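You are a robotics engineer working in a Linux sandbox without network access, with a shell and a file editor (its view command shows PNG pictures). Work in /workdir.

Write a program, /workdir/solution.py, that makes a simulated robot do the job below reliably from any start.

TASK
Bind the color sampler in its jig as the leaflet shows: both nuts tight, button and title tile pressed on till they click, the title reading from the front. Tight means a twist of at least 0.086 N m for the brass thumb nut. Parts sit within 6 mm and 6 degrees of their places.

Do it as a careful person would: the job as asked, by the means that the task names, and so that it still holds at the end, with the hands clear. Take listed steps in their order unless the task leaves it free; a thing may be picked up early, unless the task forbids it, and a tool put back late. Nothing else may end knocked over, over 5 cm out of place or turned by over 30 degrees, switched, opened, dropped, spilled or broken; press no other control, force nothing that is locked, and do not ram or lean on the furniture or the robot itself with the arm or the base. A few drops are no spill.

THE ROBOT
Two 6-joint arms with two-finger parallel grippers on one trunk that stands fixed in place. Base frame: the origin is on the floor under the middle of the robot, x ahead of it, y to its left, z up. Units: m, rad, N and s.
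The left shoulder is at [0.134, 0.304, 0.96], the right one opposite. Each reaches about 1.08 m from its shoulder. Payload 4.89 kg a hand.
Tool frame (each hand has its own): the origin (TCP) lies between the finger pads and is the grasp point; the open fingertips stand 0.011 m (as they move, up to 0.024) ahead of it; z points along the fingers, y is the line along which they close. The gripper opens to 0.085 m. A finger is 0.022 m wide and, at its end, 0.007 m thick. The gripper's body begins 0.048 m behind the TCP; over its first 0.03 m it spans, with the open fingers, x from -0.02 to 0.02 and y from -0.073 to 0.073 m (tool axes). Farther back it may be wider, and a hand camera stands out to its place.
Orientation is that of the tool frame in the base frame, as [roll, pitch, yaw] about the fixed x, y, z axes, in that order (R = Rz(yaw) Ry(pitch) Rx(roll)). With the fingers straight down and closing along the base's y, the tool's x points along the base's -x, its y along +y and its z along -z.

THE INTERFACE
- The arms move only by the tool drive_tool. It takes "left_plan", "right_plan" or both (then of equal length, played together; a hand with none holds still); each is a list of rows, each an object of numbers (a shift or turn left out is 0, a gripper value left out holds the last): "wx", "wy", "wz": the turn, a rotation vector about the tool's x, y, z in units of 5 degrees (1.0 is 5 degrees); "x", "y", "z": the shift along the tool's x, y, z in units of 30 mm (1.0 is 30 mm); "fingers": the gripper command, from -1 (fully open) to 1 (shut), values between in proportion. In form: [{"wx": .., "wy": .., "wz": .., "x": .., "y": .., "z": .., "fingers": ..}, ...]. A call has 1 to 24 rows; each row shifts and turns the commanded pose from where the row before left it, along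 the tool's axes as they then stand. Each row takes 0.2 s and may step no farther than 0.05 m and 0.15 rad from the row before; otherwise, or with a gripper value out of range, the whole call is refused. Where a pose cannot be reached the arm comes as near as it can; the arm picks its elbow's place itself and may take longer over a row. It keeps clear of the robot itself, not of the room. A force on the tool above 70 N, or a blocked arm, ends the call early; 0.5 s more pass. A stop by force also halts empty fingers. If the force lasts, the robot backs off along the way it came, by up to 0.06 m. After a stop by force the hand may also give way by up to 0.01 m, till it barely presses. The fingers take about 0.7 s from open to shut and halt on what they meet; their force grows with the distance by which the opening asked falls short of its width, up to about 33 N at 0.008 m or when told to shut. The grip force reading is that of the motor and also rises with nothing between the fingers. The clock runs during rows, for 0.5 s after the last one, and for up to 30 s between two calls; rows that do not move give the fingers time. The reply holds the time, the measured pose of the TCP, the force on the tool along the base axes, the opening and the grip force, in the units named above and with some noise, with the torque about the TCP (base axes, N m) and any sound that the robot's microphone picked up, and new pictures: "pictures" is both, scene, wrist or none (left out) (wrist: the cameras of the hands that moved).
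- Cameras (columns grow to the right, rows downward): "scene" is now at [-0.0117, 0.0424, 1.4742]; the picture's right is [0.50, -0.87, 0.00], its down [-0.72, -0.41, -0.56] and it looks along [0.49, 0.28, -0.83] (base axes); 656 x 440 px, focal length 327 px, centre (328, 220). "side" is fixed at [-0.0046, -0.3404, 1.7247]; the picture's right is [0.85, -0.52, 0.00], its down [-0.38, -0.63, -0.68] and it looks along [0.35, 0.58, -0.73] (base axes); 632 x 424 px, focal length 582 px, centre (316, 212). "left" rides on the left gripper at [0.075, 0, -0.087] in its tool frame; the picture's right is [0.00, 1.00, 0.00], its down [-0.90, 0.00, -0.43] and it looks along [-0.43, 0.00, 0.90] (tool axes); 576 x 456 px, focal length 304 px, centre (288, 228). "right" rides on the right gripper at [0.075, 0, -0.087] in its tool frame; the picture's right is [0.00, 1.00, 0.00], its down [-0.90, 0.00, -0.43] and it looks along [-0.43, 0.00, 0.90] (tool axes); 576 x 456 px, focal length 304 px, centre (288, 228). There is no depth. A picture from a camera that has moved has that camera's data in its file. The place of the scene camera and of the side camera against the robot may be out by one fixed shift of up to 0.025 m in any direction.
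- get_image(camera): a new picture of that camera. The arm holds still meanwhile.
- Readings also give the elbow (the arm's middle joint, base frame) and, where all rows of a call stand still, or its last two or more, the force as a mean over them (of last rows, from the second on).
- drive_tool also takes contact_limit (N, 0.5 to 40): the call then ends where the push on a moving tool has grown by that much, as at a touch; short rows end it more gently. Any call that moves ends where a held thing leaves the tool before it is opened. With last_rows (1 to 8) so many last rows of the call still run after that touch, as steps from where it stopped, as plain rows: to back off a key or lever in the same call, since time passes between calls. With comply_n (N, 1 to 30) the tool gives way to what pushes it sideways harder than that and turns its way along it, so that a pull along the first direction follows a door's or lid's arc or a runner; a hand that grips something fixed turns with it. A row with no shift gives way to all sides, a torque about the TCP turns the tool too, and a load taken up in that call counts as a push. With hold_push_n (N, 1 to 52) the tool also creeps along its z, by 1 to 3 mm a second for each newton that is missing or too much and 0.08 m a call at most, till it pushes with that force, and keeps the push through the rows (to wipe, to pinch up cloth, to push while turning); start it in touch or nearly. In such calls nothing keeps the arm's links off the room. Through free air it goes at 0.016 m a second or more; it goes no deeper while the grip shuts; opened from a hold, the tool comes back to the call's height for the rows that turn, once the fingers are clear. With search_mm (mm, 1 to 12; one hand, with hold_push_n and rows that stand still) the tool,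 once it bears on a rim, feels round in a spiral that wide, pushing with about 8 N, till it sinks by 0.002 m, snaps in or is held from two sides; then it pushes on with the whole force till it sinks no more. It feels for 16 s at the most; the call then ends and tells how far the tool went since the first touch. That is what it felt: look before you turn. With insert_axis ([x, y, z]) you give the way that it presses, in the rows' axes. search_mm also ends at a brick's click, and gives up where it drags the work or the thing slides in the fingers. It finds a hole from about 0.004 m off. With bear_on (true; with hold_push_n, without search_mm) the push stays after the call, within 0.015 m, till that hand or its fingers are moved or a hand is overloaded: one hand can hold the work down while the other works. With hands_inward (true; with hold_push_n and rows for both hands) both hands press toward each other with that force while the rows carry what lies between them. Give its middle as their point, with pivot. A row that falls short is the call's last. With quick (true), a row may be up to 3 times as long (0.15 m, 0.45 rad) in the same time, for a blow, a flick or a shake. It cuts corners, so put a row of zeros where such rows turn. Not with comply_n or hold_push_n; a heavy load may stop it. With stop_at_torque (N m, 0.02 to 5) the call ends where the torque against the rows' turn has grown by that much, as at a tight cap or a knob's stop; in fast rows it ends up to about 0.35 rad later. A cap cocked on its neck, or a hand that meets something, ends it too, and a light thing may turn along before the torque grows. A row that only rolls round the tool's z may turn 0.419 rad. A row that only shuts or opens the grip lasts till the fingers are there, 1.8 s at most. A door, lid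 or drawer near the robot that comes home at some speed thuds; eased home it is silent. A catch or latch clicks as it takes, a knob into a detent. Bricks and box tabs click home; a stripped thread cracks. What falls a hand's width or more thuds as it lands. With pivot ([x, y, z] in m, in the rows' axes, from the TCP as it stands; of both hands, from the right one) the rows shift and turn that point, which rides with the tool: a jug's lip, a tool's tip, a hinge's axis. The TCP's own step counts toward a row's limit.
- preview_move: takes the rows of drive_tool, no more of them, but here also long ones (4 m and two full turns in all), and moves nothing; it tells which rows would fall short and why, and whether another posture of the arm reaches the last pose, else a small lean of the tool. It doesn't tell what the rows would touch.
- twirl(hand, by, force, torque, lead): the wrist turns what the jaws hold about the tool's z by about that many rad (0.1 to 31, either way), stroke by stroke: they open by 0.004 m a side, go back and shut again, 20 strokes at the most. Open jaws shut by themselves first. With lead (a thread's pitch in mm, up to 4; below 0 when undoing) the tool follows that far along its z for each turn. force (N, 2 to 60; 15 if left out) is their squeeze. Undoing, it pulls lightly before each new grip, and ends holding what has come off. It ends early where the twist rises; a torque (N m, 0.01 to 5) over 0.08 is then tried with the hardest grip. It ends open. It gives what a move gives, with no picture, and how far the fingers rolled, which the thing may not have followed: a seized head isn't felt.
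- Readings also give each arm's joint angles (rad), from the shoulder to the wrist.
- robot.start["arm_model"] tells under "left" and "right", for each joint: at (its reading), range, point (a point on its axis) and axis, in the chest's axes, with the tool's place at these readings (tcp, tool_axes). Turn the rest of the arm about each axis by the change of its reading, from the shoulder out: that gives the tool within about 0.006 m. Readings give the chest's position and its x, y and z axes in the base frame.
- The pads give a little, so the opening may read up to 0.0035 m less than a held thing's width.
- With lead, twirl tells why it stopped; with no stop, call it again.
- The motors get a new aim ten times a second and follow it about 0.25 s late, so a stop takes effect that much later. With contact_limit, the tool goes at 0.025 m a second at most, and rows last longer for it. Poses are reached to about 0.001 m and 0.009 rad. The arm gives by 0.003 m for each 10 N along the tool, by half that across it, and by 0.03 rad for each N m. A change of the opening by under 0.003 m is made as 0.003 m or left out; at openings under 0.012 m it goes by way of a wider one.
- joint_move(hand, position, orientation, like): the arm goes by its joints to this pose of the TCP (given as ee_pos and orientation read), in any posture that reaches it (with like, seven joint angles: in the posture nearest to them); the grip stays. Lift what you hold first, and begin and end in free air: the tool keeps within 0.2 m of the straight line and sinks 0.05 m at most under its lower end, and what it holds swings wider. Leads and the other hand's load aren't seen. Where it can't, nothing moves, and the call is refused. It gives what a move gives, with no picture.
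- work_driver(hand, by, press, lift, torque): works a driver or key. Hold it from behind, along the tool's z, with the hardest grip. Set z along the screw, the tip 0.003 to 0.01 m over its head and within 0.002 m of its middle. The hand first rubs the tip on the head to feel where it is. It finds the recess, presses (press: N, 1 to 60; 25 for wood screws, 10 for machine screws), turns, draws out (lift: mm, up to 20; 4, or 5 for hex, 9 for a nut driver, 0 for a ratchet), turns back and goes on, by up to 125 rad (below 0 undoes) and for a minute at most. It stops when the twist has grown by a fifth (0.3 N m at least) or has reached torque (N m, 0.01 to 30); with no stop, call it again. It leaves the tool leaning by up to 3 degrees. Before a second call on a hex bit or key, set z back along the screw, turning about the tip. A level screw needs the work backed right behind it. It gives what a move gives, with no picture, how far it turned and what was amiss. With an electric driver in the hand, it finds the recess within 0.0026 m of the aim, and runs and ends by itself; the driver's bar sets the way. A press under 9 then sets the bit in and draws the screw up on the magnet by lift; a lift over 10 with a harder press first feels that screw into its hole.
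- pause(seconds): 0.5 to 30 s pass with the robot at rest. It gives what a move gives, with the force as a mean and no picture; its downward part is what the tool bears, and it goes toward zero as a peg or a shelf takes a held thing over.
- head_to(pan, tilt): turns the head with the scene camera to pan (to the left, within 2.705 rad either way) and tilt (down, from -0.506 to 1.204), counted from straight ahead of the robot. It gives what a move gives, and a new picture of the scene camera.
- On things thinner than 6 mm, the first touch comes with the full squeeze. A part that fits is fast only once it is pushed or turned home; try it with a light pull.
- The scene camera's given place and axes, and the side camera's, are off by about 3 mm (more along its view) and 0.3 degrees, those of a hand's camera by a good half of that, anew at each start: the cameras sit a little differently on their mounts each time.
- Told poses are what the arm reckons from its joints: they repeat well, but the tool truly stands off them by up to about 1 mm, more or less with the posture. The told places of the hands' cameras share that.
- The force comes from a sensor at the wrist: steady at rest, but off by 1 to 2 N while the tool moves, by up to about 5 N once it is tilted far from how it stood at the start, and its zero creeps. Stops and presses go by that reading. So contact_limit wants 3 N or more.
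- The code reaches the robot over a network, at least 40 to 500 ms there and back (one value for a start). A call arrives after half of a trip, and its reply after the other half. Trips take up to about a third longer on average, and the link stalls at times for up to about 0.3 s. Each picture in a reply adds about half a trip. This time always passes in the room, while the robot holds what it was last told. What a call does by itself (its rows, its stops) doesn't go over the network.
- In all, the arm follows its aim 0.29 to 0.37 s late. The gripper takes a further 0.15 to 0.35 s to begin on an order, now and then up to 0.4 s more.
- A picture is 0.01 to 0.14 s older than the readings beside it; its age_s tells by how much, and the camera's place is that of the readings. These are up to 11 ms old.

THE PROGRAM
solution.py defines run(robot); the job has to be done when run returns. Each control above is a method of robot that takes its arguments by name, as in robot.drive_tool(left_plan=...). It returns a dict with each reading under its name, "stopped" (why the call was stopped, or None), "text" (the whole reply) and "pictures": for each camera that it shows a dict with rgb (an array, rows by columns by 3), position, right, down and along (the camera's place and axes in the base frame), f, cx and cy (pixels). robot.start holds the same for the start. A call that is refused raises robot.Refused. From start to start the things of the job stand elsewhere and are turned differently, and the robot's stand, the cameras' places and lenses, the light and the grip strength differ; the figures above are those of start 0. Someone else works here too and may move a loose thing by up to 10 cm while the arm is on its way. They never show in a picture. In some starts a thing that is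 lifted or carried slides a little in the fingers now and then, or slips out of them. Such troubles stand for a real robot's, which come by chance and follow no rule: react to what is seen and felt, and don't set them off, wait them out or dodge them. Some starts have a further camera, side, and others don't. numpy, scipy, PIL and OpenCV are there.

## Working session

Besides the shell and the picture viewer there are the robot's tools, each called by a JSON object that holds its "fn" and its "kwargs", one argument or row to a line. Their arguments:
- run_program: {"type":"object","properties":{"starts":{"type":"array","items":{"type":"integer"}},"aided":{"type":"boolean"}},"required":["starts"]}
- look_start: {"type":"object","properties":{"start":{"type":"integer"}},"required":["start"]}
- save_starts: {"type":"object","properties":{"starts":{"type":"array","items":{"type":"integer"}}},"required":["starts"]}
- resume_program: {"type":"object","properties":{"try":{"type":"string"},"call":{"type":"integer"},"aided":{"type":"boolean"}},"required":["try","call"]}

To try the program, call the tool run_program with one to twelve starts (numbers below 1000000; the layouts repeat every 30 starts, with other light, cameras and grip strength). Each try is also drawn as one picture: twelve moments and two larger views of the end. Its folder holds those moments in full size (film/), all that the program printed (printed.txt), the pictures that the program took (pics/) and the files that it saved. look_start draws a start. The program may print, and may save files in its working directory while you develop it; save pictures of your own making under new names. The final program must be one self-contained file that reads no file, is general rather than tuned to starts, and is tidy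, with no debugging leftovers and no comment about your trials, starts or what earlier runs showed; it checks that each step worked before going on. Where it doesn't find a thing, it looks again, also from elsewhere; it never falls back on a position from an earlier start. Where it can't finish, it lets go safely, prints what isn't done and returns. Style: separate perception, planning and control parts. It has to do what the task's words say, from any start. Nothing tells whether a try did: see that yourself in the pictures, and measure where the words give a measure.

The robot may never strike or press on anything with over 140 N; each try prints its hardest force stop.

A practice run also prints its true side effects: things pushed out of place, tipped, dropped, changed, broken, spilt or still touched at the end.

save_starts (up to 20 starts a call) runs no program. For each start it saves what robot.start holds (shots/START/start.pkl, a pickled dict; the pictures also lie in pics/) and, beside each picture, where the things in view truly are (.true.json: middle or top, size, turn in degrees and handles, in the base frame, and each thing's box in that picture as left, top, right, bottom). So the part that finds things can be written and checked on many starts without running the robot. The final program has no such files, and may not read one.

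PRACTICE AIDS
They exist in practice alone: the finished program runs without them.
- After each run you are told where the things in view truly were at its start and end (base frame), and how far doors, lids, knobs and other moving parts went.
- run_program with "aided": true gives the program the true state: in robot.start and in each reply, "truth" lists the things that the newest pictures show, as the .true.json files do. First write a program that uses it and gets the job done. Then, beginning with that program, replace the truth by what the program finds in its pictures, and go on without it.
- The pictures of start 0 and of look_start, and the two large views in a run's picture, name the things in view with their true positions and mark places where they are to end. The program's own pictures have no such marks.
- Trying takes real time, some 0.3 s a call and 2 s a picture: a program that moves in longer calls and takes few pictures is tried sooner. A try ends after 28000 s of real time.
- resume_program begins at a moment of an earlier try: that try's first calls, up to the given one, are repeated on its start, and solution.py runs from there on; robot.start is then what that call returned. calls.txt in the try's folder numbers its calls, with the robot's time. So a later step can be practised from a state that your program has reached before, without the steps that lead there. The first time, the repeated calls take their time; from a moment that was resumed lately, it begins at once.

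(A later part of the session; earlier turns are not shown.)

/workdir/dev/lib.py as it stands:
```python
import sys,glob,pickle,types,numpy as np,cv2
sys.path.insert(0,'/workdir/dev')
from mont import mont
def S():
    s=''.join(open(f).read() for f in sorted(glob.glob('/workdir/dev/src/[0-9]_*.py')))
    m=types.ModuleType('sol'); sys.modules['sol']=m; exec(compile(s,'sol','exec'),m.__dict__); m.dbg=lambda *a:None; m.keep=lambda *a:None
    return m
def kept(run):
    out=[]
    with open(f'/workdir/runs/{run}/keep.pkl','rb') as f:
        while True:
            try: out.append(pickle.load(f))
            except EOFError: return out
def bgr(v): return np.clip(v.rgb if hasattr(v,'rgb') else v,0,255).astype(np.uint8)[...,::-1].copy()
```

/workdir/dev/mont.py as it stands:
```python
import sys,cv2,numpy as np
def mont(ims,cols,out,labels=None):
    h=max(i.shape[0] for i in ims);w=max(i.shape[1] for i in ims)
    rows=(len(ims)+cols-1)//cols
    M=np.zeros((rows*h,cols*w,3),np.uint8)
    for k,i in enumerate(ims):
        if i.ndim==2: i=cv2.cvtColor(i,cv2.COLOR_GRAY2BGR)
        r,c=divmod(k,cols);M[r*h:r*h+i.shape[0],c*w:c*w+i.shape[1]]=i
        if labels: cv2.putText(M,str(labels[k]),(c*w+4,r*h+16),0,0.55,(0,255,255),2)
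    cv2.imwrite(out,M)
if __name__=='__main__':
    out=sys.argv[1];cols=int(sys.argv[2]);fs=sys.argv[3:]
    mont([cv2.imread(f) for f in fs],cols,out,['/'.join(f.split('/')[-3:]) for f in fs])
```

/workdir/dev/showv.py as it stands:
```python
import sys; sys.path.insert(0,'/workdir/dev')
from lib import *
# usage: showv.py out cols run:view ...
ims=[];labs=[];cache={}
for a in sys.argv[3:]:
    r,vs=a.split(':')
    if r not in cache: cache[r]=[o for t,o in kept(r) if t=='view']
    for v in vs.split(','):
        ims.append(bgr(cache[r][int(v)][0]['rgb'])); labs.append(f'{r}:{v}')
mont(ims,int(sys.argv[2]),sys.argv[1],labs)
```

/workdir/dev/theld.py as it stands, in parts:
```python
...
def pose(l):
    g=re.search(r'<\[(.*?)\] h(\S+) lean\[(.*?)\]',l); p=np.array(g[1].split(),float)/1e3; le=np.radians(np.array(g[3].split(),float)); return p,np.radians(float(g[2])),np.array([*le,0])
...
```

{"fn": "run_program", "kwargs": {
  "starts": [65,66,67,70,74,76,77,60,61,78,79,83],
  "aided": true
}}

```text
start 65: the program ran to its end; ended at 1270 s after 471 calls; force stops 0; side effects: none; picture: runs/018_start65/film.png
truly, at the start (base frame, m): blue painted leaf middle [0.429, 0.615, 0.757], turned -88.0 degrees; cream spacer strip middle [0.36, 0.425, 0.755], turned -90.0 degrees; green painted leaf middle [0.346, 0.029, 0.757], turned -91.0 degrees; cream spacer strip middle [0.356, 0.368, 0.755], turned -93.0 degrees; yellow painted leaf middle [0.322, 0.577, 0.756], turned -88.0 degrees; cream spacer strip middle [0.356, 0.312, 0.755], turned -93.0 degrees; orange painted leaf middle [0.438, 0.011, 0.757], turned -97.0 degrees; cream spacer strip middle [0.36, 0.257, 0.755], turned -100.0 degrees; red painted leaf middle [0.545,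 0.6, 0.757], turned -90.0 degrees; cream spacer strip middle [0.357, 0.197, 0.755], turned -86.0 degrees; black front cover middle [0.545, 0.03, 0.758], turned -90.0 degrees; brass thumb nut middle [0.41, 0.472, 0.745], turned -108.0 degrees; brass thumb nut middle [0.482, 0.46, 0.745], turned -121.0 degrees; title tile middle [0.43, 0.14, 0.744], turned -55.0 degrees; teal button middle [0.563, 0.277, 0.745], turned -100.0 degrees; black sample album middle [0.535, -0.373, 1.088], turned -90.0 degrees
truly, at the end (base frame, m): blue painted leaf middle [0.49, 0.315, 0.756], turned -90.0 degrees; cream spacer strip middle [0.491, 0.382, 0.775], turned -90.0 degrees; green painted leaf middle [0.49, 0.314, 0.762], turned -90.0 degrees; cream spacer strip middle [0.49, 0.382, 0.763], turned -90.0 degrees; yellow painted leaf middle [0.49, 0.314, 0.768], turned -90.0 degrees; cream spacer strip middle [0.49, 0.382, 0.769], turned -90.0 degrees; orange painted leaf middle [0.49, 0.314, 0.774], turned -90.0 degrees; cream spacer strip middle [0.491, 0.383, 0.757], turned -90.0 degrees; red painted leaf middle [0.49, 0.314, 0.78], turned -90.0 degrees; cream spacer strip middle [0.49, 0.382, 0.781], turned -90.0 degrees; black front cover middle [0.49, 0.314, 0.787], turned -90.0 degrees; brass thumb nut middle [0.509, 0.383, 0.792], turned -152.0 degrees; brass thumb nut middle [0.471, 0.383, 0.792], turned -154.0 degrees; title tile middle [0.49, 0.314, 0.791], turned -90.0 degrees; teal button middle [0.49, 0.256, 0.792], turned -175.0 degrees; black sample album middle [0.535, -0.373, 1.088], turned -90.0 degrees
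The sampler is bound.

start 66: the program ran to its end; ended at 1240 s after 503 calls; force stops 0; side effects: none; picture: runs/018_start66/film.png
truly, at the start (base frame, m): blue painted leaf middle [0.465, 0.586, 0.757], turned -88.0 degrees; cream spacer strip middle [0.36, 0.425, 0.755], turned -90.0 degrees; green painted leaf middle [0.323, 0.043, 0.757], turned -91.0 degrees; cream spacer strip middle [0.356, 0.364, 0.755], turned -96.0 degrees; yellow painted leaf middle [0.362, 0.606, 0.757], turned -86.0 degrees; cream spacer strip middle [0.36, 0.315, 0.755], turned -90.0 degrees; orange painted leaf middle [0.45, 0.019, 0.757], turned -87.0 degrees; cream spacer strip middle [0.359, 0.247, 0.755], turned -86.0 degrees; red painted leaf middle [0.545, 0.6, 0.757], turned -90.0 degrees; cream spacer strip middle [0.363, 0.205, 0.755], turned -90.0 degrees; black front cover middle [0.545, 0.03, 0.758], turned -90.0 degrees; brass thumb nut middle [0.564, 0.366, 0.745], turned -57.0 degrees; brass thumb nut middle [0.491, 0.455, 0.745], turned -115.0 degrees; title tile middle [0.451, 0.156, 0.744], turned 133.0 degrees; teal button middle [0.522, 0.187, 0.745], turned -72.0 degrees; green sample album middle [0.539, -0.329, 1.122], turned -90.0 degrees
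truly, at the end (base frame, m): blue painted leaf middle [0.491, 0.315, 0.756], turned -90.0 degrees; cream spacer strip middle [0.49, 0.383, 0.782], turned -90.0 degrees; green painted leaf middle [0.49, 0.315, 0.761], turned -90.0 degrees; cream spacer strip middle [0.491, 0.383, 0.764], turned -90.0 degrees; yellow painted leaf middle [0.49, 0.315, 0.77], turned -90.0 degrees; cream spacer strip middle [0.49, 0.383, 0.758], turned -90.0 degrees; orange painted leaf middle [0.491, 0.315, 0.776], turned -90.0 degrees; cream spacer strip middle [0.491, 0.383, 0.77], turned -90.0 degrees; red painted leaf middle [0.491, 0.315, 0.782], turned -90.0 degrees; cream spacer strip middle [0.49, 0.383, 0.776], turned -90.0 degrees; black front cover middle [0.491, 0.316, 0.789], turned -90.0 degrees; brass thumb nut middle [0.509, 0.383, 0.793], turned 142.0 degrees; brass thumb nut middle [0.471, 0.383, 0.793], turned 143.0 degrees; title tile middle [0.491, 0.316, 0.793], turned -90.0 degrees; teal button middle [0.491, 0.258, 0.795], turned -71.0 degrees; green sample album middle [0.539, -0.329, 1.122], turned -90.0 degrees
Trying to stack the green leaf: the fingers missed the green leaf.
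The sampler is bound.

start 67: the program ran to its end; ended at 1299 s after 457 calls; force stops 0; side effects: none; picture: runs/018_start67/film.png
truly, at the start (base frame, m): blue painted leaf middle [0.483, 0.608, 0.757], turned -84.0 degrees; cream spacer strip middle [0.36, 0.425, 0.755], turned -90.0 degrees; green painted leaf middle [0.362, 0.015, 0.757], turned -78.0 degrees; cream spacer strip middle [0.36, 0.37, 0.755], turned -90.0 degrees; yellow painted leaf middle [0.341, 0.584, 0.757], turned -94.0 degrees; cream spacer strip middle [0.354, 0.323, 0.755], turned -87.0 degrees; orange painted leaf middle [0.465, 0.018, 0.757], turned -87.0 degrees; cream spacer strip middle [0.355, 0.257, 0.755], turned -89.0 degrees; red painted leaf middle [0.625, 0.589, 0.743], turned -96.0 degrees; cream spacer strip middle [0.36, 0.205, 0.755], turned -90.0 degrees; black front cover middle [0.545, 0.03, 0.758], turned -90.0 degrees; brass thumb nut middle [0.422, 0.484, 0.745], turned -17.0 degrees; brass thumb nut middle [0.548, 0.373, 0.745], turned -116.0 degrees; title tile middle [0.456, 0.163, 0.744], turned 1.0 degrees; teal button middle [0.529, 0.186, 0.745], turned -113.0 degrees; green sample album middle [0.539, -0.329, 1.122], turned -90.0 degrees
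truly, at the end (base frame, m): blue painted leaf middle [0.49, 0.315, 0.756], turned -90.0 degrees; cream spacer strip middle [0.49, 0.382, 0.775], turned -90.0 degrees; green painted leaf middle [0.491, 0.315, 0.762], turned -90.0 degrees; cream spacer strip middle [0.491, 0.383, 0.757], turned -90.0 degrees; yellow painted leaf middle [0.49, 0.315, 0.768], turned -90.0 degrees; cream spacer strip middle [0.491, 0.382, 0.763], turned -90.0 degrees; orange painted leaf middle [0.49, 0.315, 0.774], turned -90.0 degrees; cream spacer strip middle [0.49, 0.382, 0.769], turned -90.0 degrees; red painted leaf middle [0.49, 0.315, 0.78], turned -90.0 degrees; cream spacer strip middle [0.49, 0.382, 0.781], turned -89.0 degrees; black front cover middle [0.491, 0.314, 0.787], turned -90.0 degrees; brass thumb nut middle [0.509, 0.383, 0.792], turned -47.0 degrees; brass thumb nut middle [0.471, 0.383, 0.792], turned 131.0 degrees; title tile middle [0.491, 0.314, 0.791], turned -90.0 degrees; teal button middle [0.491, 0.256, 0.792], turned -113.0 degrees; green sample album middle [0.539, -0.329, 1.122], turned -90.0 degrees
The sampler is bound.

start 70: the program ran to its end; ended at 1273 s after 476 calls; force stops 0; side effects: none; picture: runs/018_start70/film.png
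truly, at the start (base frame, m): blue painted leaf middle [0.477, 0.602, 0.757], turned -83.0 degrees; cream spacer strip middle [0.359, 0.434, 0.755], turned -93.0 degrees; green painted leaf middle [0.332, 0.012, 0.757], turned -84.0 degrees; cream spacer strip middle [0.358, 0.367, 0.755], turned -89.0 degrees; yellow painted leaf middle [0.352, 0.603, 0.757], turned -85.0 degrees; cream spacer strip middle [0.362, 0.326, 0.755], turned -87.0 degrees; orange painted leaf middle [0.434, 0.013, 0.757], turned -91.0 degrees; cream spacer strip middle [0.367, 0.251, 0.755], turned -92.0 degrees; red painted leaf middle [0.602, 0.63, 0.754], turned -72.0 degrees; cream spacer strip middle [0.36, 0.205, 0.755], turned -90.0 degrees; black front cover middle [0.545, 0.03, 0.758], turned -90.0 degrees; brass thumb nut middle [0.389, 0.474, 0.745], turned -109.0 degrees; brass thumb nut middle [0.419, 0.433, 0.745], turned -85.0 degrees; title tile middle [0.407, 0.144, 0.744], turned -60.0 degrees; teal button middle [0.473, 0.145, 0.745], turned -84.0 degrees; black sample album middle [0.535, -0.373, 1.088], turned -90.0 degrees
truly, at the end (base frame, m): blue painted leaf middle [0.49, 0.314, 0.756], turned -90.0 degrees; cream spacer strip middle [0.49, 0.383, 0.781], turned -90.0 degrees; green painted leaf middle [0.489, 0.314, 0.762], turned -90.0 degrees; cream spacer strip middle [0.49, 0.382, 0.769], turned -90.0 degrees; yellow painted leaf middle [0.489, 0.315, 0.768], turned -91.0 degrees; cream spacer strip middle [0.49, 0.382, 0.757], turned -90.0 degrees; orange painted leaf middle [0.49, 0.315, 0.774], turned -90.0 degrees; cream spacer strip middle [0.49, 0.382, 0.763], turned -90.0 degrees; red painted leaf middle [0.49, 0.314, 0.78], turned -90.0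 degrees; cream spacer strip middle [0.49, 0.383, 0.775], turned -90.0 degrees; black front cover middle [0.491, 0.315, 0.787], turned -90.0 degrees; brass thumb nut middle [0.509, 0.383, 0.792], turned -144.0 degrees; brass thumb nut middle [0.471, 0.383, 0.792], turned -132.0 degrees; title tile middle [0.491, 0.315, 0.791], turned -90.0 degrees; teal button middle [0.491, 0.257, 0.792], turned -83.0 degrees; black sample album middle [0.535, -0.373, 1.088], turned -90.0 degrees
Trying to stack the yellow leaf: the yellow leaf slipped out of the fingers.
The sampler is bound.

start 74: the program ran to its end; ended at 1975 s after 892 calls; force stops 0; side effects: none; picture: runs/018_start74/film.png
truly, at the start (base frame, m): blue painted leaf middle [0.46, 0.603, 0.757], turned -85.0 degrees; cream spacer strip middle [0.356, 0.427, 0.755], turned -85.0 degrees; green painted leaf middle [0.358, 0.035, 0.757], turned -85.0 degrees; cream spacer strip middle [0.362, 0.377, 0.755], turned -90.0 degrees; yellow painted leaf middle [0.363, 0.606, 0.757], turned -88.0 degrees; cream spacer strip middle [0.356, 0.313, 0.755], turned -86.0 degrees; orange painted leaf middle [0.449, 0.019, 0.757], turned -88.0 degrees; cream spacer strip middle [0.356, 0.257, 0.755], turned -88.0 degrees; red painted leaf middle [0.587, 0.623, 0.757], turned -81.0 degrees; cream spacer strip middle [0.364, 0.197, 0.755], turned -96.0 degrees; black front cover middle [0.545, 0.03, 0.758], turned -90.0 degrees; brass thumb nut middle [0.454, 0.457, 0.745], turned 20.0 degrees; brass thumb nut middle [0.56, 0.333, 0.745], turned -97.0 degrees; title tile middle [0.431, 0.156, 0.744], turned -103.0 degrees; teal button middle [0.575, 0.176, 0.745], turned -93.0 degrees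; green sample album middle [0.539, -0.329, 1.122], turned -90.0 degrees
truly, at the end (base frame, m): blue painted leaf middle [0.492, 0.315, 0.756], turned -89.0 degrees; cream spacer strip middle [0.49, 0.382, 0.781], turned -90.0 degrees; green painted leaf middle [0.492, 0.315, 0.762], turned -89.0 degrees; cream spacer strip middle [0.491, 0.383, 0.757], turned -89.0 degrees; yellow painted leaf middle [0.492, 0.314, 0.768], turned -89.0 degrees; cream spacer strip middle [0.491, 0.382, 0.769], turned -89.0 degrees; orange painted leaf middle [0.492, 0.314, 0.774], turned -89.0 degrees; cream spacer strip middle [0.491, 0.382, 0.763], turned -89.0 degrees; red painted leaf middle [0.491, 0.314, 0.78], turned -89.0 degrees; cream spacer strip middle [0.49, 0.382, 0.775], turned -90.0 degrees; black front cover middle [0.491, 0.314, 0.787], turned -90.0 degrees; brass thumb nut middle [0.509, 0.383, 0.792], turned -17.0 degrees; brass thumb nut middle [0.471, 0.383, 0.792], turned 150.0 degrees; title tile middle [0.491, 0.314, 0.791], turned -90.0 degrees; teal button middle [0.491, 0.256, 0.792], turned 177.0 degrees; green sample album middle [0.539, -0.329, 1.122], turned -90.0 degrees
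Trying to stack the spacer: the spacer did not go over the posts.
Trying to stack the spacer: the spacer did not go over the posts.
Trying to stack the spacer: the spacer is not down on the stack.
Trying to stack the front cover: the front cover is not down on the stack.
Trying to screw on the second nut: the nut slipped out of the fingers.
Trying to screw on the second nut: the nut is not down on the cover.
The sampler is bound.

start 76: the program ran to its end; ended at 1204 s after 460 calls; force stops 0; side effects: none; picture: runs/018_start76/film.png
truly, at the start (base frame, m): blue painted leaf middle [0.462, 0.602, 0.757], turned -87.0 degrees; cream spacer strip middle [0.364, 0.431, 0.755], turned -93.0 degrees; green painted leaf middle [0.347, 0.033, 0.757], turned -105.0 degrees; cream spacer strip middle [0.355, 0.388, 0.755], turned -89.0 degrees; yellow painted leaf middle [0.352, 0.586, 0.757], turned -94.0 degrees; cream spacer strip middle [0.357, 0.316, 0.755], turned -93.0 degrees; orange painted leaf middle [0.459, 0.038, 0.757], turned -93.0 degrees; cream spacer strip middle [0.36, 0.249, 0.755], turned -95.0 degrees; red painted leaf middle [0.643, 0.615, 0.743], turned -97.0 degrees; cream spacer strip middle [0.36, 0.205, 0.755], turned -90.0 degrees; black front cover middle [0.545, 0.03, 0.758], turned -90.0 degrees; brass thumb nut middle [0.531, 0.51, 0.745], turned 121.0 degrees; brass thumb nut middle [0.576, 0.506, 0.745], turned -73.0 degrees; title tile middle [0.437, 0.152, 0.744], turned -69.0 degrees; teal button middle [0.577, 0.145, 0.745], turned -14.0 degrees; black sample album middle [0.535, -0.373, 1.088], turned -90.0 degrees
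truly, at the end (base frame, m): blue painted leaf middle [0.49, 0.314, 0.756], turned -90.0 degrees; cream spacer strip middle [0.49, 0.383, 0.781], turned -90.0 degrees; green painted leaf middle [0.49, 0.314, 0.762], turned -90.0 degrees; cream spacer strip middle [0.491, 0.382, 0.769], turned -90.0 degrees; yellow painted leaf middle [0.491, 0.314, 0.768], turned -90.0 degrees; cream spacer strip middle [0.49, 0.382, 0.757], turned -90.0 degrees; orange painted leaf middle [0.491, 0.314, 0.774], turned -90.0 degrees; cream spacer strip middle [0.491, 0.382, 0.763], turned -90.0 degrees; red painted leaf middle [0.491, 0.315, 0.78], turned -90.0 degrees; cream spacer strip middle [0.491, 0.382, 0.775], turned -90.0 degrees; black front cover middle [0.491, 0.314, 0.787], turned -90.0 degrees; brass thumb nut middle [0.471, 0.383, 0.792], turned 82.0 degrees; brass thumb nut middle [0.509, 0.383, 0.792], turned 172.0 degrees; title tile middle [0.491, 0.314, 0.791], turned -89.0 degrees; teal button middle [0.491, 0.256, 0.792], turned -103.0 degrees; black sample album middle [0.535, -0.373, 1.088], turned -90.0 degrees
The sampler is bound.

start 77: the program ran to its end; ended at 1619 s after 596 calls; force stops 0; side effects: none; picture: runs/018_start77/film.png
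truly, at the start (base frame, m): blue painted leaf middle [0.463, 0.553, 0.757], turned -90.0 degrees; cream spacer strip middle [0.355, 0.376, 0.755], turned -94.0 degrees; green painted leaf middle [0.323, 0.0, 0.756], turned -90.0 degrees; cream spacer strip middle [0.361, 0.314, 0.755], turned -101.0 degrees; yellow painted leaf middle [0.337, 0.563, 0.757], turned -79.0 degrees; cream spacer strip middle [0.36, 0.265, 0.755], turned -90.0 degrees; orange painted leaf middle [0.444, -0.031, 0.757], turned -103.0 degrees; cream spacer strip middle [0.356, 0.203, 0.755], turned -90.0 degrees; red painted leaf middle [0.559, 0.56, 0.757], turned -89.0 degrees; cream spacer strip middle [0.36, 0.155, 0.755], turned -90.0 degrees; black front cover middle [0.545, -0.02, 0.758], turned -90.0 degrees; brass thumb nut middle [0.411, 0.445, 0.745], turned -146.0 degrees; brass thumb nut middle [0.565, 0.372, 0.745], turned -86.0 degrees; title tile middle [0.441, 0.123, 0.744], turned -90.0 degrees; teal button middle [0.547, 0.102, 0.745], turned -101.0 degrees; black sample album middle [0.527, -0.303, 1.083], turned -90.0 degrees
truly, at the end (base frame, m): blue painted leaf middle [0.49, 0.265, 0.756], turned -90.0 degrees; cream spacer strip middle [0.49, 0.332, 0.781], turned -90.0 degrees; green painted leaf middle [0.49, 0.265, 0.762], turned -90.0 degrees; cream spacer strip middle [0.491, 0.333, 0.763], turned -90.0 degrees; yellow painted leaf middle [0.49, 0.265, 0.768], turned -90.0 degrees; cream spacer strip middle [0.491, 0.333, 0.769], turned -90.0 degrees; orange painted leaf middle [0.491, 0.265, 0.774], turned -90.0 degrees; cream spacer strip middle [0.49, 0.333, 0.757], turned -90.0 degrees; red painted leaf middle [0.49, 0.264, 0.78], turned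 -90.0 degrees; cream spacer strip middle [0.49, 0.333, 0.775], turned -90.0 degrees; black front cover middle [0.491, 0.265, 0.787], turned -90.0 degrees; brass thumb nut middle [0.471, 0.333, 0.792], turned -176.0 degrees; brass thumb nut middle [0.509, 0.333, 0.792], turned 126.0 degrees; title tile middle [0.491, 0.265, 0.791], turned -89.0 degrees; teal button middle [0.491, 0.207, 0.792], turned -100.0 degrees; black sample album middle [0.527, -0.303, 1.083], turned -90.0 degrees
Trying to stack the green leaf: the fingers missed the green leaf.
Trying to stack the green leaf: the fingers missed the green leaf.
Trying to stack the green leaf: the fingers missed the green leaf.
Trying to stack the green leaf: the green leaf slipped out of the fingers.
The sampler is bound.

start 60: the program ran to its end; ended at 1442 s after 544 calls; force stops 0; side effects: none; picture: runs/018_start60/film.png
truly, at the start (base frame, m): blue painted leaf middle [0.458, 0.635, 0.757], turned -84.0 degrees; cream spacer strip middle [0.36, 0.475, 0.755], turned -90.0 degrees; green painted leaf middle [0.367, 0.099, 0.757], turned -98.0 degrees; cream spacer strip middle [0.365, 0.428, 0.755], turned -96.0 degrees; yellow painted leaf middle [0.342, 0.669, 0.757], turned -95.0 degrees; cream spacer strip middle [0.359, 0.38, 0.755], turned -101.0 degrees; orange painted leaf middle [0.46, 0.072, 0.757], turned -89.0 degrees; cream spacer strip middle [0.355, 0.328, 0.755], turned -90.0 degrees; red painted leaf middle [0.546, 0.636, 0.757], turned -87.0 degrees; cream spacer strip middle [0.36, 0.244, 0.755], turned -95.0 degrees; black front cover middle [0.545, 0.08, 0.758], turned -90.0 degrees; brass thumb nut middle [0.551, 0.414, 0.745], turned -12.0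 degrees; brass thumb nut middle [0.468, 0.484, 0.745], turned -88.0 degrees; title tile middle [0.444, 0.224, 0.744], turned -106.0 degrees; teal button middle [0.563, 0.269, 0.745], turned -103.0 degrees; black sample album middle [0.535, -0.323, 1.088], turned -90.0 degrees
truly, at the end (base frame, m): blue painted leaf middle [0.49, 0.364, 0.756], turned -90.0 degrees; cream spacer strip middle [0.49, 0.433, 0.775], turned -89.0 degrees; green painted leaf middle [0.49, 0.364, 0.762], turned -90.0 degrees; cream spacer strip middle [0.491, 0.433, 0.763], turned -90.0 degrees; yellow painted leaf middle [0.491, 0.365, 0.768], turned -90.0 degrees; cream spacer strip middle [0.49, 0.432, 0.769], turned -89.0 degrees; orange painted leaf middle [0.491, 0.364, 0.774], turned -89.0 degrees; cream spacer strip middle [0.491, 0.433, 0.757], turned -90.0 degrees; red painted leaf middle [0.491, 0.365, 0.78], turned -89.0 degrees; cream spacer strip middle [0.49, 0.433, 0.781], turned -89.0 degrees; black front cover middle [0.491, 0.365, 0.787], turned -89.0 degrees; brass thumb nut middle [0.509, 0.433, 0.792], turned -136.0 degrees; brass thumb nut middle [0.471, 0.433, 0.792], turned -124.0 degrees; title tile middle [0.491, 0.365, 0.791], turned -89.0 degrees; teal button middle [0.492, 0.307, 0.792], turned -169.0 degrees; black sample album middle [0.535, -0.323, 1.088], turned -90.0 degrees
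Trying to press on the button: the button did not click.
The sampler is bound.

start 61: the program ran to its end; ended at 1146 s after 456 calls; force stops 0; side effects: none; picture: runs/018_start61/film.png
truly, at the start (base frame, m): blue painted leaf middle [0.458, 0.6, 0.757], turned -93.0 degrees; cream spacer strip middle [0.361, 0.438, 0.755], turned -86.0 degrees; green painted leaf middle [0.351, 0.039, 0.757], turned -94.0 degrees; cream spacer strip middle [0.361, 0.36, 0.755], turned -91.0 degrees; yellow painted leaf middle [0.356, 0.593, 0.757], turned -94.0 degrees; cream spacer strip middle [0.359, 0.316, 0.755], turned -88.0 degrees; orange painted leaf middle [0.451, 0.033, 0.757], turned -96.0 degrees; cream spacer strip middle [0.358, 0.26, 0.755], turned -94.0 degrees; red painted leaf middle [0.545, 0.6, 0.757], turned -90.0 degrees; cream spacer strip middle [0.357, 0.194, 0.755], turned -89.0 degrees; black front cover middle [0.545, 0.03, 0.758], turned -90.0 degrees; brass thumb nut middle [0.505, 0.433, 0.745], turned -86.0 degrees; brass thumb nut middle [0.422, 0.415, 0.745], turned -63.0 degrees; title tile middle [0.43, 0.156, 0.744], turned -84.0 degrees; teal button middle [0.424, 0.229, 0.745], turned -123.0 degrees; green sample album middle [0.539, -0.329, 1.122], turned -90.0 degrees
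truly, at the end (base frame, m): blue painted leaf middle [0.49, 0.314, 0.756], turned -90.0 degrees; cream spacer strip middle [0.491, 0.382, 0.775], turned -90.0 degrees; green painted leaf middle [0.49, 0.314, 0.762], turned -90.0 degrees; cream spacer strip middle [0.491, 0.382, 0.757], turned -90.0 degrees; yellow painted leaf middle [0.491, 0.315, 0.768], turned -90.0 degrees; cream spacer strip middle [0.491, 0.382, 0.769], turned -89.0 degrees; orange painted leaf middle [0.491, 0.314, 0.774], turned -90.0 degrees; cream spacer strip middle [0.491, 0.383, 0.763], turned -89.0 degrees; red painted leaf middle [0.491, 0.315, 0.78], turned -90.0 degrees; cream spacer strip middle [0.49, 0.383, 0.781], turned -90.0 degrees; black front cover middle [0.49, 0.315, 0.787], turned -90.0 degrees; brass thumb nut middle [0.509, 0.383, 0.792], turned -123.0 degrees; brass thumb nut middle [0.471, 0.383, 0.792], turned -167.0 degrees; title tile middle [0.49, 0.315, 0.791], turned -90.0 degrees; teal button middle [0.491, 0.257, 0.792], turned 148.0 degrees; green sample album middle [0.539, -0.329, 1.122], turned -90.0 degrees
The sampler is bound.

start 78: the program ran to its end; ended at 1176 s after 448 calls; force stops 0; side effects: none; picture: runs/018_start78/film.png
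truly, at the start (base frame, m): blue painted leaf middle [0.458, 0.609, 0.757], turned -92.0 degrees; cream spacer strip middle [0.36, 0.425, 0.755], turned -90.0 degrees; green painted leaf middle [0.332, 0.036, 0.757], turned -97.0 degrees; cream spacer strip middle [0.357, 0.374, 0.755], turned -93.0 degrees; yellow painted leaf middle [0.352, 0.607, 0.757], turned -99.0 degrees; cream spacer strip middle [0.363, 0.301, 0.755], turned -86.0 degrees; orange painted leaf middle [0.424, 0.023, 0.757], turned -90.0 degrees; cream spacer strip middle [0.36, 0.26, 0.755], turned -90.0 degrees; red painted leaf middle [0.546, 0.593, 0.757], turned -88.0 degrees; cream spacer strip middle [0.361, 0.197, 0.755], turned -77.0 degrees; black front cover middle [0.545, 0.03, 0.758], turned -90.0 degrees; brass thumb nut middle [0.506, 0.438, 0.745], turned -17.0 degrees; brass thumb nut middle [0.413, 0.414, 0.745], turned -85.0 degrees; title tile middle [0.469, 0.151, 0.744], turned -108.0 degrees; teal button middle [0.555, 0.245, 0.745], turned -98.0 degrees; green sample album middle [0.539, -0.329, 1.122], turned -90.0 degrees
truly, at the end (base frame, m): blue painted leaf middle [0.49, 0.314, 0.756], turned -90.0 degrees; cream spacer strip middle [0.49, 0.382, 0.775], turned -90.0 degrees; green painted leaf middle [0.49, 0.314, 0.762], turned -90.0 degrees; cream spacer strip middle [0.49, 0.383, 0.769], turned -90.0 degrees; yellow painted leaf middle [0.49, 0.315, 0.768], turned -90.0 degrees; cream spacer strip middle [0.49, 0.382, 0.763], turned -90.0 degrees; orange painted leaf middle [0.491, 0.314, 0.774], turned -90.0 degrees; cream spacer strip middle [0.49, 0.383, 0.757], turned -89.0 degrees; red painted leaf middle [0.491, 0.314, 0.78], turned -90.0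 degrees; cream spacer strip middle [0.49, 0.382, 0.781], turned -90.0 degrees; black front cover middle [0.491, 0.315, 0.787], turned -89.0 degrees; brass thumb nut middle [0.509, 0.383, 0.792], turned -59.0 degrees; brass thumb nut middle [0.471, 0.383, 0.792], turned -167.0 degrees; title tile middle [0.491, 0.315, 0.791], turned -90.0 degrees; teal button middle [0.491, 0.257, 0.792], turned 173.0 degrees; green sample album middle [0.539, -0.329, 1.122], turned -90.0 degrees
The sampler is bound.

start 79: the program ran to its end; ended at 1237 s after 463 calls; force stops 0; side effects: none; picture: runs/018_start79/film.png
truly, at the start (base frame, m): blue painted leaf middle [0.453, 0.698, 0.757], turned -89.0 degrees; cream spacer strip middle [0.36, 0.525, 0.755], turned -90.0 degrees; green painted leaf middle [0.35, 0.133, 0.757], turned -79.0 degrees; cream spacer strip middle [0.36, 0.47, 0.755], turned -90.0 degrees; yellow painted leaf middle [0.351, 0.702, 0.757], turned -93.0 degrees; cream spacer strip middle [0.358, 0.417, 0.755], turned -87.0 degrees; orange painted leaf middle [0.456, 0.122, 0.757], turned -89.0 degrees; cream spacer strip middle [0.362, 0.355, 0.755], turned -88.0 degrees; red painted leaf middle [0.545, 0.7, 0.757], turned -90.0 degrees; cream spacer strip middle [0.36, 0.305, 0.755], turned -90.0 degrees; black front cover middle [0.545, 0.13, 0.758], turned -90.0 degrees; brass thumb nut middle [0.549, 0.518, 0.745], turned -93.0 degrees; brass thumb nut middle [0.468, 0.592, 0.745], turned -85.0 degrees; title tile middle [0.443, 0.28, 0.744], turned -98.0 degrees; teal button middle [0.552, 0.289, 0.745], turned -136.0 degrees; black sample album middle [0.527, -0.153, 1.083], turned -90.0 degrees
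truly, at the end (base frame, m): blue painted leaf middle [0.491, 0.414, 0.756], turned -90.0 degrees; cream spacer strip middle [0.491, 0.483, 0.775], turned -90.0 degrees; green painted leaf middle [0.49, 0.414, 0.762], turned -90.0 degrees; cream spacer strip middle [0.491, 0.482, 0.763], turned -90.0 degrees; yellow painted leaf middle [0.49, 0.414, 0.768], turned -90.0 degrees; cream spacer strip middle [0.49, 0.482, 0.781], turned -90.0 degrees; orange painted leaf middle [0.49, 0.415, 0.774], turned -90.0 degrees; cream spacer strip middle [0.491, 0.483, 0.757], turned -90.0 degrees; red painted leaf middle [0.49, 0.414, 0.78], turned -90.0 degrees; cream spacer strip middle [0.49, 0.483, 0.769], turned -89.0 degrees; black front cover middle [0.491, 0.415, 0.787], turned -89.0 degrees; brass thumb nut middle [0.471, 0.483, 0.792], turned 124.0 degrees; brass thumb nut middle [0.509, 0.483, 0.792], turned -118.0 degrees; title tile middle [0.491, 0.415, 0.791], turned -90.0 degrees; teal button middle [0.492, 0.357, 0.792], turned -136.0 degrees; black sample album middle [0.527, -0.153, 1.083], turned -90.0 degrees
The sampler is bound.

start 83: the program ran to its end; ended at 1686 s after 684 calls; force stops 2, the hardest at 89 N; side effects: none; picture: runs/018_start83/film.png
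truly, at the start (base frame, m): blue painted leaf middle [0.427, 0.605, 0.757], turned -90.0 degrees; cream spacer strip middle [0.355, 0.423, 0.755], turned -90.0 degrees; green painted leaf middle [0.366, 0.041, 0.757], turned -100.0 degrees; cream spacer strip middle [0.357, 0.38, 0.755], turned -83.0 degrees; yellow painted leaf middle [0.33, 0.581, 0.757], turned -91.0 degrees; cream spacer strip middle [0.358, 0.307, 0.755], turned -93.0 degrees; orange painted leaf middle [0.467, 0.026, 0.757], turned -91.0 degrees; cream spacer strip middle [0.355, 0.261, 0.755], turned -96.0 degrees; red painted leaf middle [0.547, 0.589, 0.757], turned -94.0 degrees; cream spacer strip middle [0.361, 0.193, 0.755], turned -90.0 degrees; black front cover middle [0.545, 0.03, 0.758], turned -90.0 degrees; brass thumb nut middle [0.433, 0.382, 0.745], turned -106.0 degrees; brass thumb nut middle [0.386, 0.483, 0.745], turned -125.0 degrees; title tile middle [0.468, 0.157, 0.744], turned -81.0 degrees; teal button middle [0.524, 0.174, 0.745], turned -171.0 degrees; black sample album middle [0.535, -0.373, 1.088], turned -90.0 degrees
truly, at the end (base frame, m): blue painted leaf middle [0.49, 0.315, 0.756], turned -90.0 degrees; cream spacer strip middle [0.49, 0.383, 0.781], turned -90.0 degrees; green painted leaf middle [0.49, 0.315, 0.762], turned -90.0 degrees; cream spacer strip middle [0.49, 0.383, 0.769], turned -90.0 degrees; yellow painted leaf middle [0.49, 0.315, 0.768], turned -90.0 degrees; cream spacer strip middle [0.49, 0.383, 0.763], turned -90.0 degrees; orange painted leaf middle [0.49, 0.314, 0.774], turned -90.0 degrees; cream spacer strip middle [0.49, 0.383, 0.757], turned -90.0 degrees; red painted leaf middle [0.49, 0.315, 0.78], turned -90.0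 degrees; cream spacer strip middle [0.49, 0.383, 0.775], turned -90.0 degrees; black front cover middle [0.49, 0.315, 0.787], turned -90.0 degrees; brass thumb nut middle [0.471, 0.383, 0.792], turned 113.0 degrees; brass thumb nut middle [0.509, 0.383, 0.792], turned -158.0 degrees; title tile middle [0.468, 0.157, 0.744], turned -81.0 degrees; teal button middle [0.49, 0.257, 0.793], turned 166.0 degrees; black sample album middle [0.535, -0.373, 1.088], turned -90.0 degrees
Trying to press on the button: the button slipped out of the fingers.
Trying to press on the button: the arm fell short (stopped in row 2 (left hand): the force on the tool passed its limit at 89 N (the readings are from after the stop); the commanded pose is now the measured one).
Trying to press on the button: no button was found.
Trying to press on the button: no button was found.
Trying to press on the button: no button was found.
Trying to press on the button: the arm fell short (stopped in row 2 (left hand): the force on the tool passed its limit at 79 N (the readings are from after the stop); the commanded pose is now the measured one).
Not done: press on the button; press on the title tile
```

```bash
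cd /workdir; cat > dev/sec.sh <<'EOF'
#!/bin/bash
# sec.sh run 'section regex' [nth] [lines]: prints one attempt of a step
awk -v pat="$2" -v n="${3:-1}" '/^=====/{f=0; if ($0 ~ pat){c++; if(c==n) f=1}} f' /workdir/runs/$1/log.txt | sed -E 's/Fit\(pose=//g; s/support=(0\.[0-9][0-9])[0-9]*/s\1/g; s/ lean\[ ?-?0\. +-?0\.\]//g; s/  +/ /g; s/\{.contact_limit.: /{c/; s/stopped in row/row/; s/; the commanded pose.*//' | cut -c1-${W:-170}
EOF
chmod +x dev/sec.sh; dev/sec.sh 018_start83 "press on the button" 1 | tail -42; dev/sec.sh 018_start83 "press on the button" 2 | tail -32
```

```text
 t1155.5 <[451.78 314.16 835.88] h90.41 lean[0.11 0.09]> F [-0.2, -0.3, 0.1] [0.08, -0.04, -0.02] w 0.0256 0.1 
 view 104
SEEN front cover <[490.32 313.96 785.76] h90.18 lean[-0.19 0.57]>, s0.78, count=472) True off [-0.6687 -0.0994 0.431 ]
sightings button [(<[520.85 171.52 747.8 ] h90.00>, 0.9)]
 drive n10 <[520.85 111.52 836.8 ] h90.00> 
 t1159.4 <[519.88 111.26 837.08] h89.78 lean[0.11 0.09]> F [-0.5, 0.5, -0.7] [-0.03, -0.06, -0.03] w 0.0256 0.0 
 view 105
 drive n5 <[520.85 171.52 836.8 ] h90.00> 
 t1162.1 <[522.08 171.56 837.18] h89.90 lean[ 0.11 -0.03]> F [-0.4, -0.3, -0.1] [0.06, -0.06, 0.0] w 0.0256 0.1 
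 view 106
INSPECT button 0.95 <[524.43 172.45 747.8 ] h90.00>, s0.79, count=124) True
grips [(np.float64(0.0), <[524.43 172.45 768.01] h90.29>, 0.034), (np.float64(0.05), <[524.43 172.45 768.01] h105.29>, 0.034), (np.float64(0.05), <[524.43 172.45 768.01] 
 drive n5 <[522.08 171.56 837.18] h90.00> 
 t1165.6 <[521.98 171.56 837.18] h89.90 lean[ 0.11 -0.03]> F [-0.4, -0.2, 0.0] [0.05, -0.06, 0.0] w 0.0343 0.1 
 drive n6 <[524.43 172.45 779.92] h90.29> 
 t1167.8 <[523.98 172.36 779.88] h90.30 lean[ 0.11 -0.03]> F [-0.5, 0.0, 0.4] [0.04, -0.06, -0.02] w 0.0343 0.1 
 view 107
HOVER <[524.99 172.79 747.89] h90.00>, s0.58, count=50) [0.558 0.348 0. ]
 miss [ 1.0124 0.4322 -0. ]
 drive n7 <[524.99 172.79 779.88] h90.29> 
 t1170.8 <[524.98 172.46 779.98] h90.30 lean[ 0.11 -0.03]> F [-0.6, -0.2, 0.1] [0.07, -0.06, -0.04] w 0.0343 0.0 
 miss [ 0.0124 0.3322 -0. ]
 drive n8 <[524.98 172.46 768.01] h90.29> {c4}
 t1173.4 <[525.38 172.76 768.08] h90.30 lean[ 0.11 -0.03]> F [-0.6, -0.3, 0.1] [0.09, -0.05, 0.0] w 0.0343 0.0 
 drive n5 <[525.38 172.76 768.08] h90.29> 
 t1175.8 <[525.38 172.76 768.08] h90.30 lean[0.11 0.09]> F [-0.4, -0.2, 0.0] [0.07, -0.01, -0.01] w 0.0256 0.1 
 drive n5 <[525.38 172.76 768.08] h90.29> 
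 t1178.3 <[525.38 172.76 768.08] h90.30 lean[ 0.11 -0.03]> F [-0.6, -0.3, -0.1] [0.07, -0.05, 0.0] w 0.0216 33.0 
HELD <[-0.01 -0.4 20.19] h0.30 lean[ 0.03 -0.11]> <[-0.01 0. 20.19] h-0.00 lean[ 0.03 -0.11]>
 drive n9 <[525.38 172.76 836.8 ] h90.29> 
 t1181.1 <[524.78 172.76 836.98] h90.30 lean[ 0.11 -0.03]> F [-0.6, -0.3, -0.6] [0.07, -0.08, -0.03] w 0.0216 32.8 
 drive n7 <[490.58 255.99 836.8 ] h90.18> 
 t1183.4 <[490.88 255.66 836.98] h90.30 lean[0.11 0.09]> F [0.0, -0.6, -0.5] [0.1, 0.0, -0.02] w 0.0216 32.8 
 view 108
WATCH <[ 1.9 -0.05 17.96] h-0.00 lean[ 0.08 -4.4 ]>, support=0.8, count=50)
 drive n6 <[490.63 254.08 820.92] h90.18> 
 t1185.8 <[490.78 253.96 821.38] h90.30 lean[ 0.11 -0.03]> F [0.2, 0.2, 2.4] [0.06, 0.01, -0.01] w 0.0 23.1 row 5 (left hand): the held thing left the tool
SETBACK press on the button the button slipped out of the fingers t 1185.8
 drive n5 <[490.78 253.96 821.38] h90.18> 
 t1188.2 <[490.78 253.96 821.58] h90.30 lean[ 0.11 -0.03]> F [0.0, 0.4, -0.1] [-0.01, 0.0, -0.01] w 0.0199 0.1 
 drive n5 <[490.78 253.96 840. ] h90.18> 
 t1190.2 <[490.58 254.16 839.98] h90.30 lean[0.11 0.09]> F [-0.6, 0.1, -0.4] [0.0, -0.06, -0.02] w 0.0199 0.1 
 view 113
 drive n8 <[ 380.3 -5.92 1000. ] h180.00 lean[ 0. -11.46]> 
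 t1212.9 <[380.88 -5.74 999.38] h-179.88 lean[ 0.34 -11.4 ]> F [-0.4, -0.1, -0.3] [0.06, -0.05, 0.02] w 0.0852 0.1 
 view 114
sightings button [(<[513.52 292.52 747.8 ] h90.00>, 0.49), (<[513.52 265.64 747.8 ] h90.00>, 0.43), (<[517.19 231.41 747.8 ] h90.00>, 0.47)]
 drive n16 <[513.52 232.52 836.8 ] h90.00> 
 t1218.4 <[512.48 232.86 837.08] h90.18 lean[0.11 0.21]> F [-0.6, -0.3, -0.3] [0.05, -0.09, -0.01] w 0.0852 0.1 
 view 115
 drive n4 <[513.52 205.64 836.8 ] h90.00> 
 t1220.9 <[513.98 206.16 836.98] h90.18 lean[0.11 0.21]> F [-0.9, 0.4, 0.1] [-0.05, -0.12, -0.01] w 0.0852 0.1 
 view 116
 drive n5 <[513.52 265.64 836.8 ] h90.00> 
 t1223.8 <[512.68 265.16 836.78] h90.18 lean[0.11 0.21]> F [-0.5, 0.0, -0.1] [0.02, -0.08, -0.02] w 0.0852 0.1 
 view 117
INSPECT button 0.45 <[488.58 254.31 792.02] h90.00>, s0.57, count=103) True
 drive n6 <[488.58 194.31 836.8 ] h90.00> 
 t1226.9 <[489.18 194.66 836.78] h90.18 lean[ 0. -0.09]> F [-0.5, 0.5, -0.3] [-0.06, -0.06, -0.02] w 0.0852 0.1 
 view 118
 drive n6 <[488.58 254.31 836.8 ] h90.00> 
 t1229.8 <[488.18 254.26 836.78] h90.18 lean[ 0. -0.09]> F [-0.5, -0.1, -0.3] [0.05, -0.08, -0.03] w 0.0852 0.1 
 view 119
INSPECT button 0.94 <[489.65 250.95 752.98] h90.00>, s0.61, count=118) True
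grips [(np.float64(69.97), <[489.65 250.95 773.2 ] h90.29>, 0.034), (np.float64(70.6), <[489.65 250.95 773.2 ] h-89.71>, 0.034), (np.float64(70.77), <[489.63 254.95 773.2
 drive n5 <[488.18 254.26 836.78] h90.00> 
 t1233.6 <[488.28 254.16 836.68] h90.18 lean[ 0. -0.09]> F [-0.4, -0.1, 0.2] [0.06, -0.06, -0.02] w 0.0343 0.0 
 drive n7 <[489.65 250.95 785.1 ] h90.29> 
 t1236.6 <[491.98 251.26 808.68] h90.41 lean[0.11 0.38]> F [-6.1, 3.0, 61.0] [-0.02, 0.85, 0.01] w 0.0379 12.4 
 drive n4 <[489.65 250.95 785.1 ] h90.29> 
 t1237.8 <[494.48 251.46 809.78] h90.41 lean[0.11 1.01]> F [0.2, 1.1, 8.4] [-0.05, -0.31, -0.02] w 0.0343 0.6 row 2 (left hand): the force on the tool passed its limit at
SETBACK press on the button the arm fell short (row 2 (left hand): the force on the tool passed its limit at 89 N (the readings are from after the stop)
 drive n6 <[494.48 251.46 840. ] h90.29> 
 t1240.0 <[493.68 251.66 838.08] h90.41 lean[0.22 0.72]> F [-0.9, 0.0, -0.6] [0.02, -0.12, -0.03] w 0.034 0.1 stops so far: 1, the hardest at 89 N
```

```bash
cd /workdir && python3 dev/showv.py view/a.png 3 018_start83:104,107,108,115,118,119; python3 - <<'EOF'
import sys; sys.path.insert(0,'/workdir/dev')
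from lib import *
k=[o for t,o in kept('018_start83') if t=='view']
for i in (107,108,109,115,118,119,120,125,130):
    print(i,[(t['name'],t['centre'],t['tilt']) for t in k[i][5] if 'button' in t['name'] or 'front' in t['name']])
EOF
```

```text
107 [('black front cover', [0.49, 0.315, 0.787], 0), ('teal button', [0.524, 0.174, 0.745], 0)]
108 [('black front cover', [0.49, 0.315, 0.787], 0), ('teal button', [0.491, 0.257, 0.814], 0)]
109 [('black front cover', [0.49, 0.315, 0.787], 0), ('teal button', [0.489, 0.257, 0.793], 0)]
115 [('black front cover', [0.49, 0.315, 0.787], 0), ('teal button', [0.489, 0.257, 0.793], 0)]
118 [('black front cover', [0.49, 0.315, 0.787], 0), ('teal button', [0.489, 0.257, 0.793], 0)]
119 [('black front cover', [0.49, 0.315, 0.787], 0), ('teal button', [0.489, 0.257, 0.793], 0)]
120 [('black front cover', [0.49, 0.315, 0.787], 0), ('teal button', [0.49, 0.257, 0.793], 0)]
125 [('black front cover', [0.49, 0.315, 0.787], 0), ('teal button', [0.49, 0.257, 0.793], 0)]
130 [('black front cover', [0.49, 0.315, 0.787], 0), ('teal button', [0.49, 0.257, 0.793], 0)]
```

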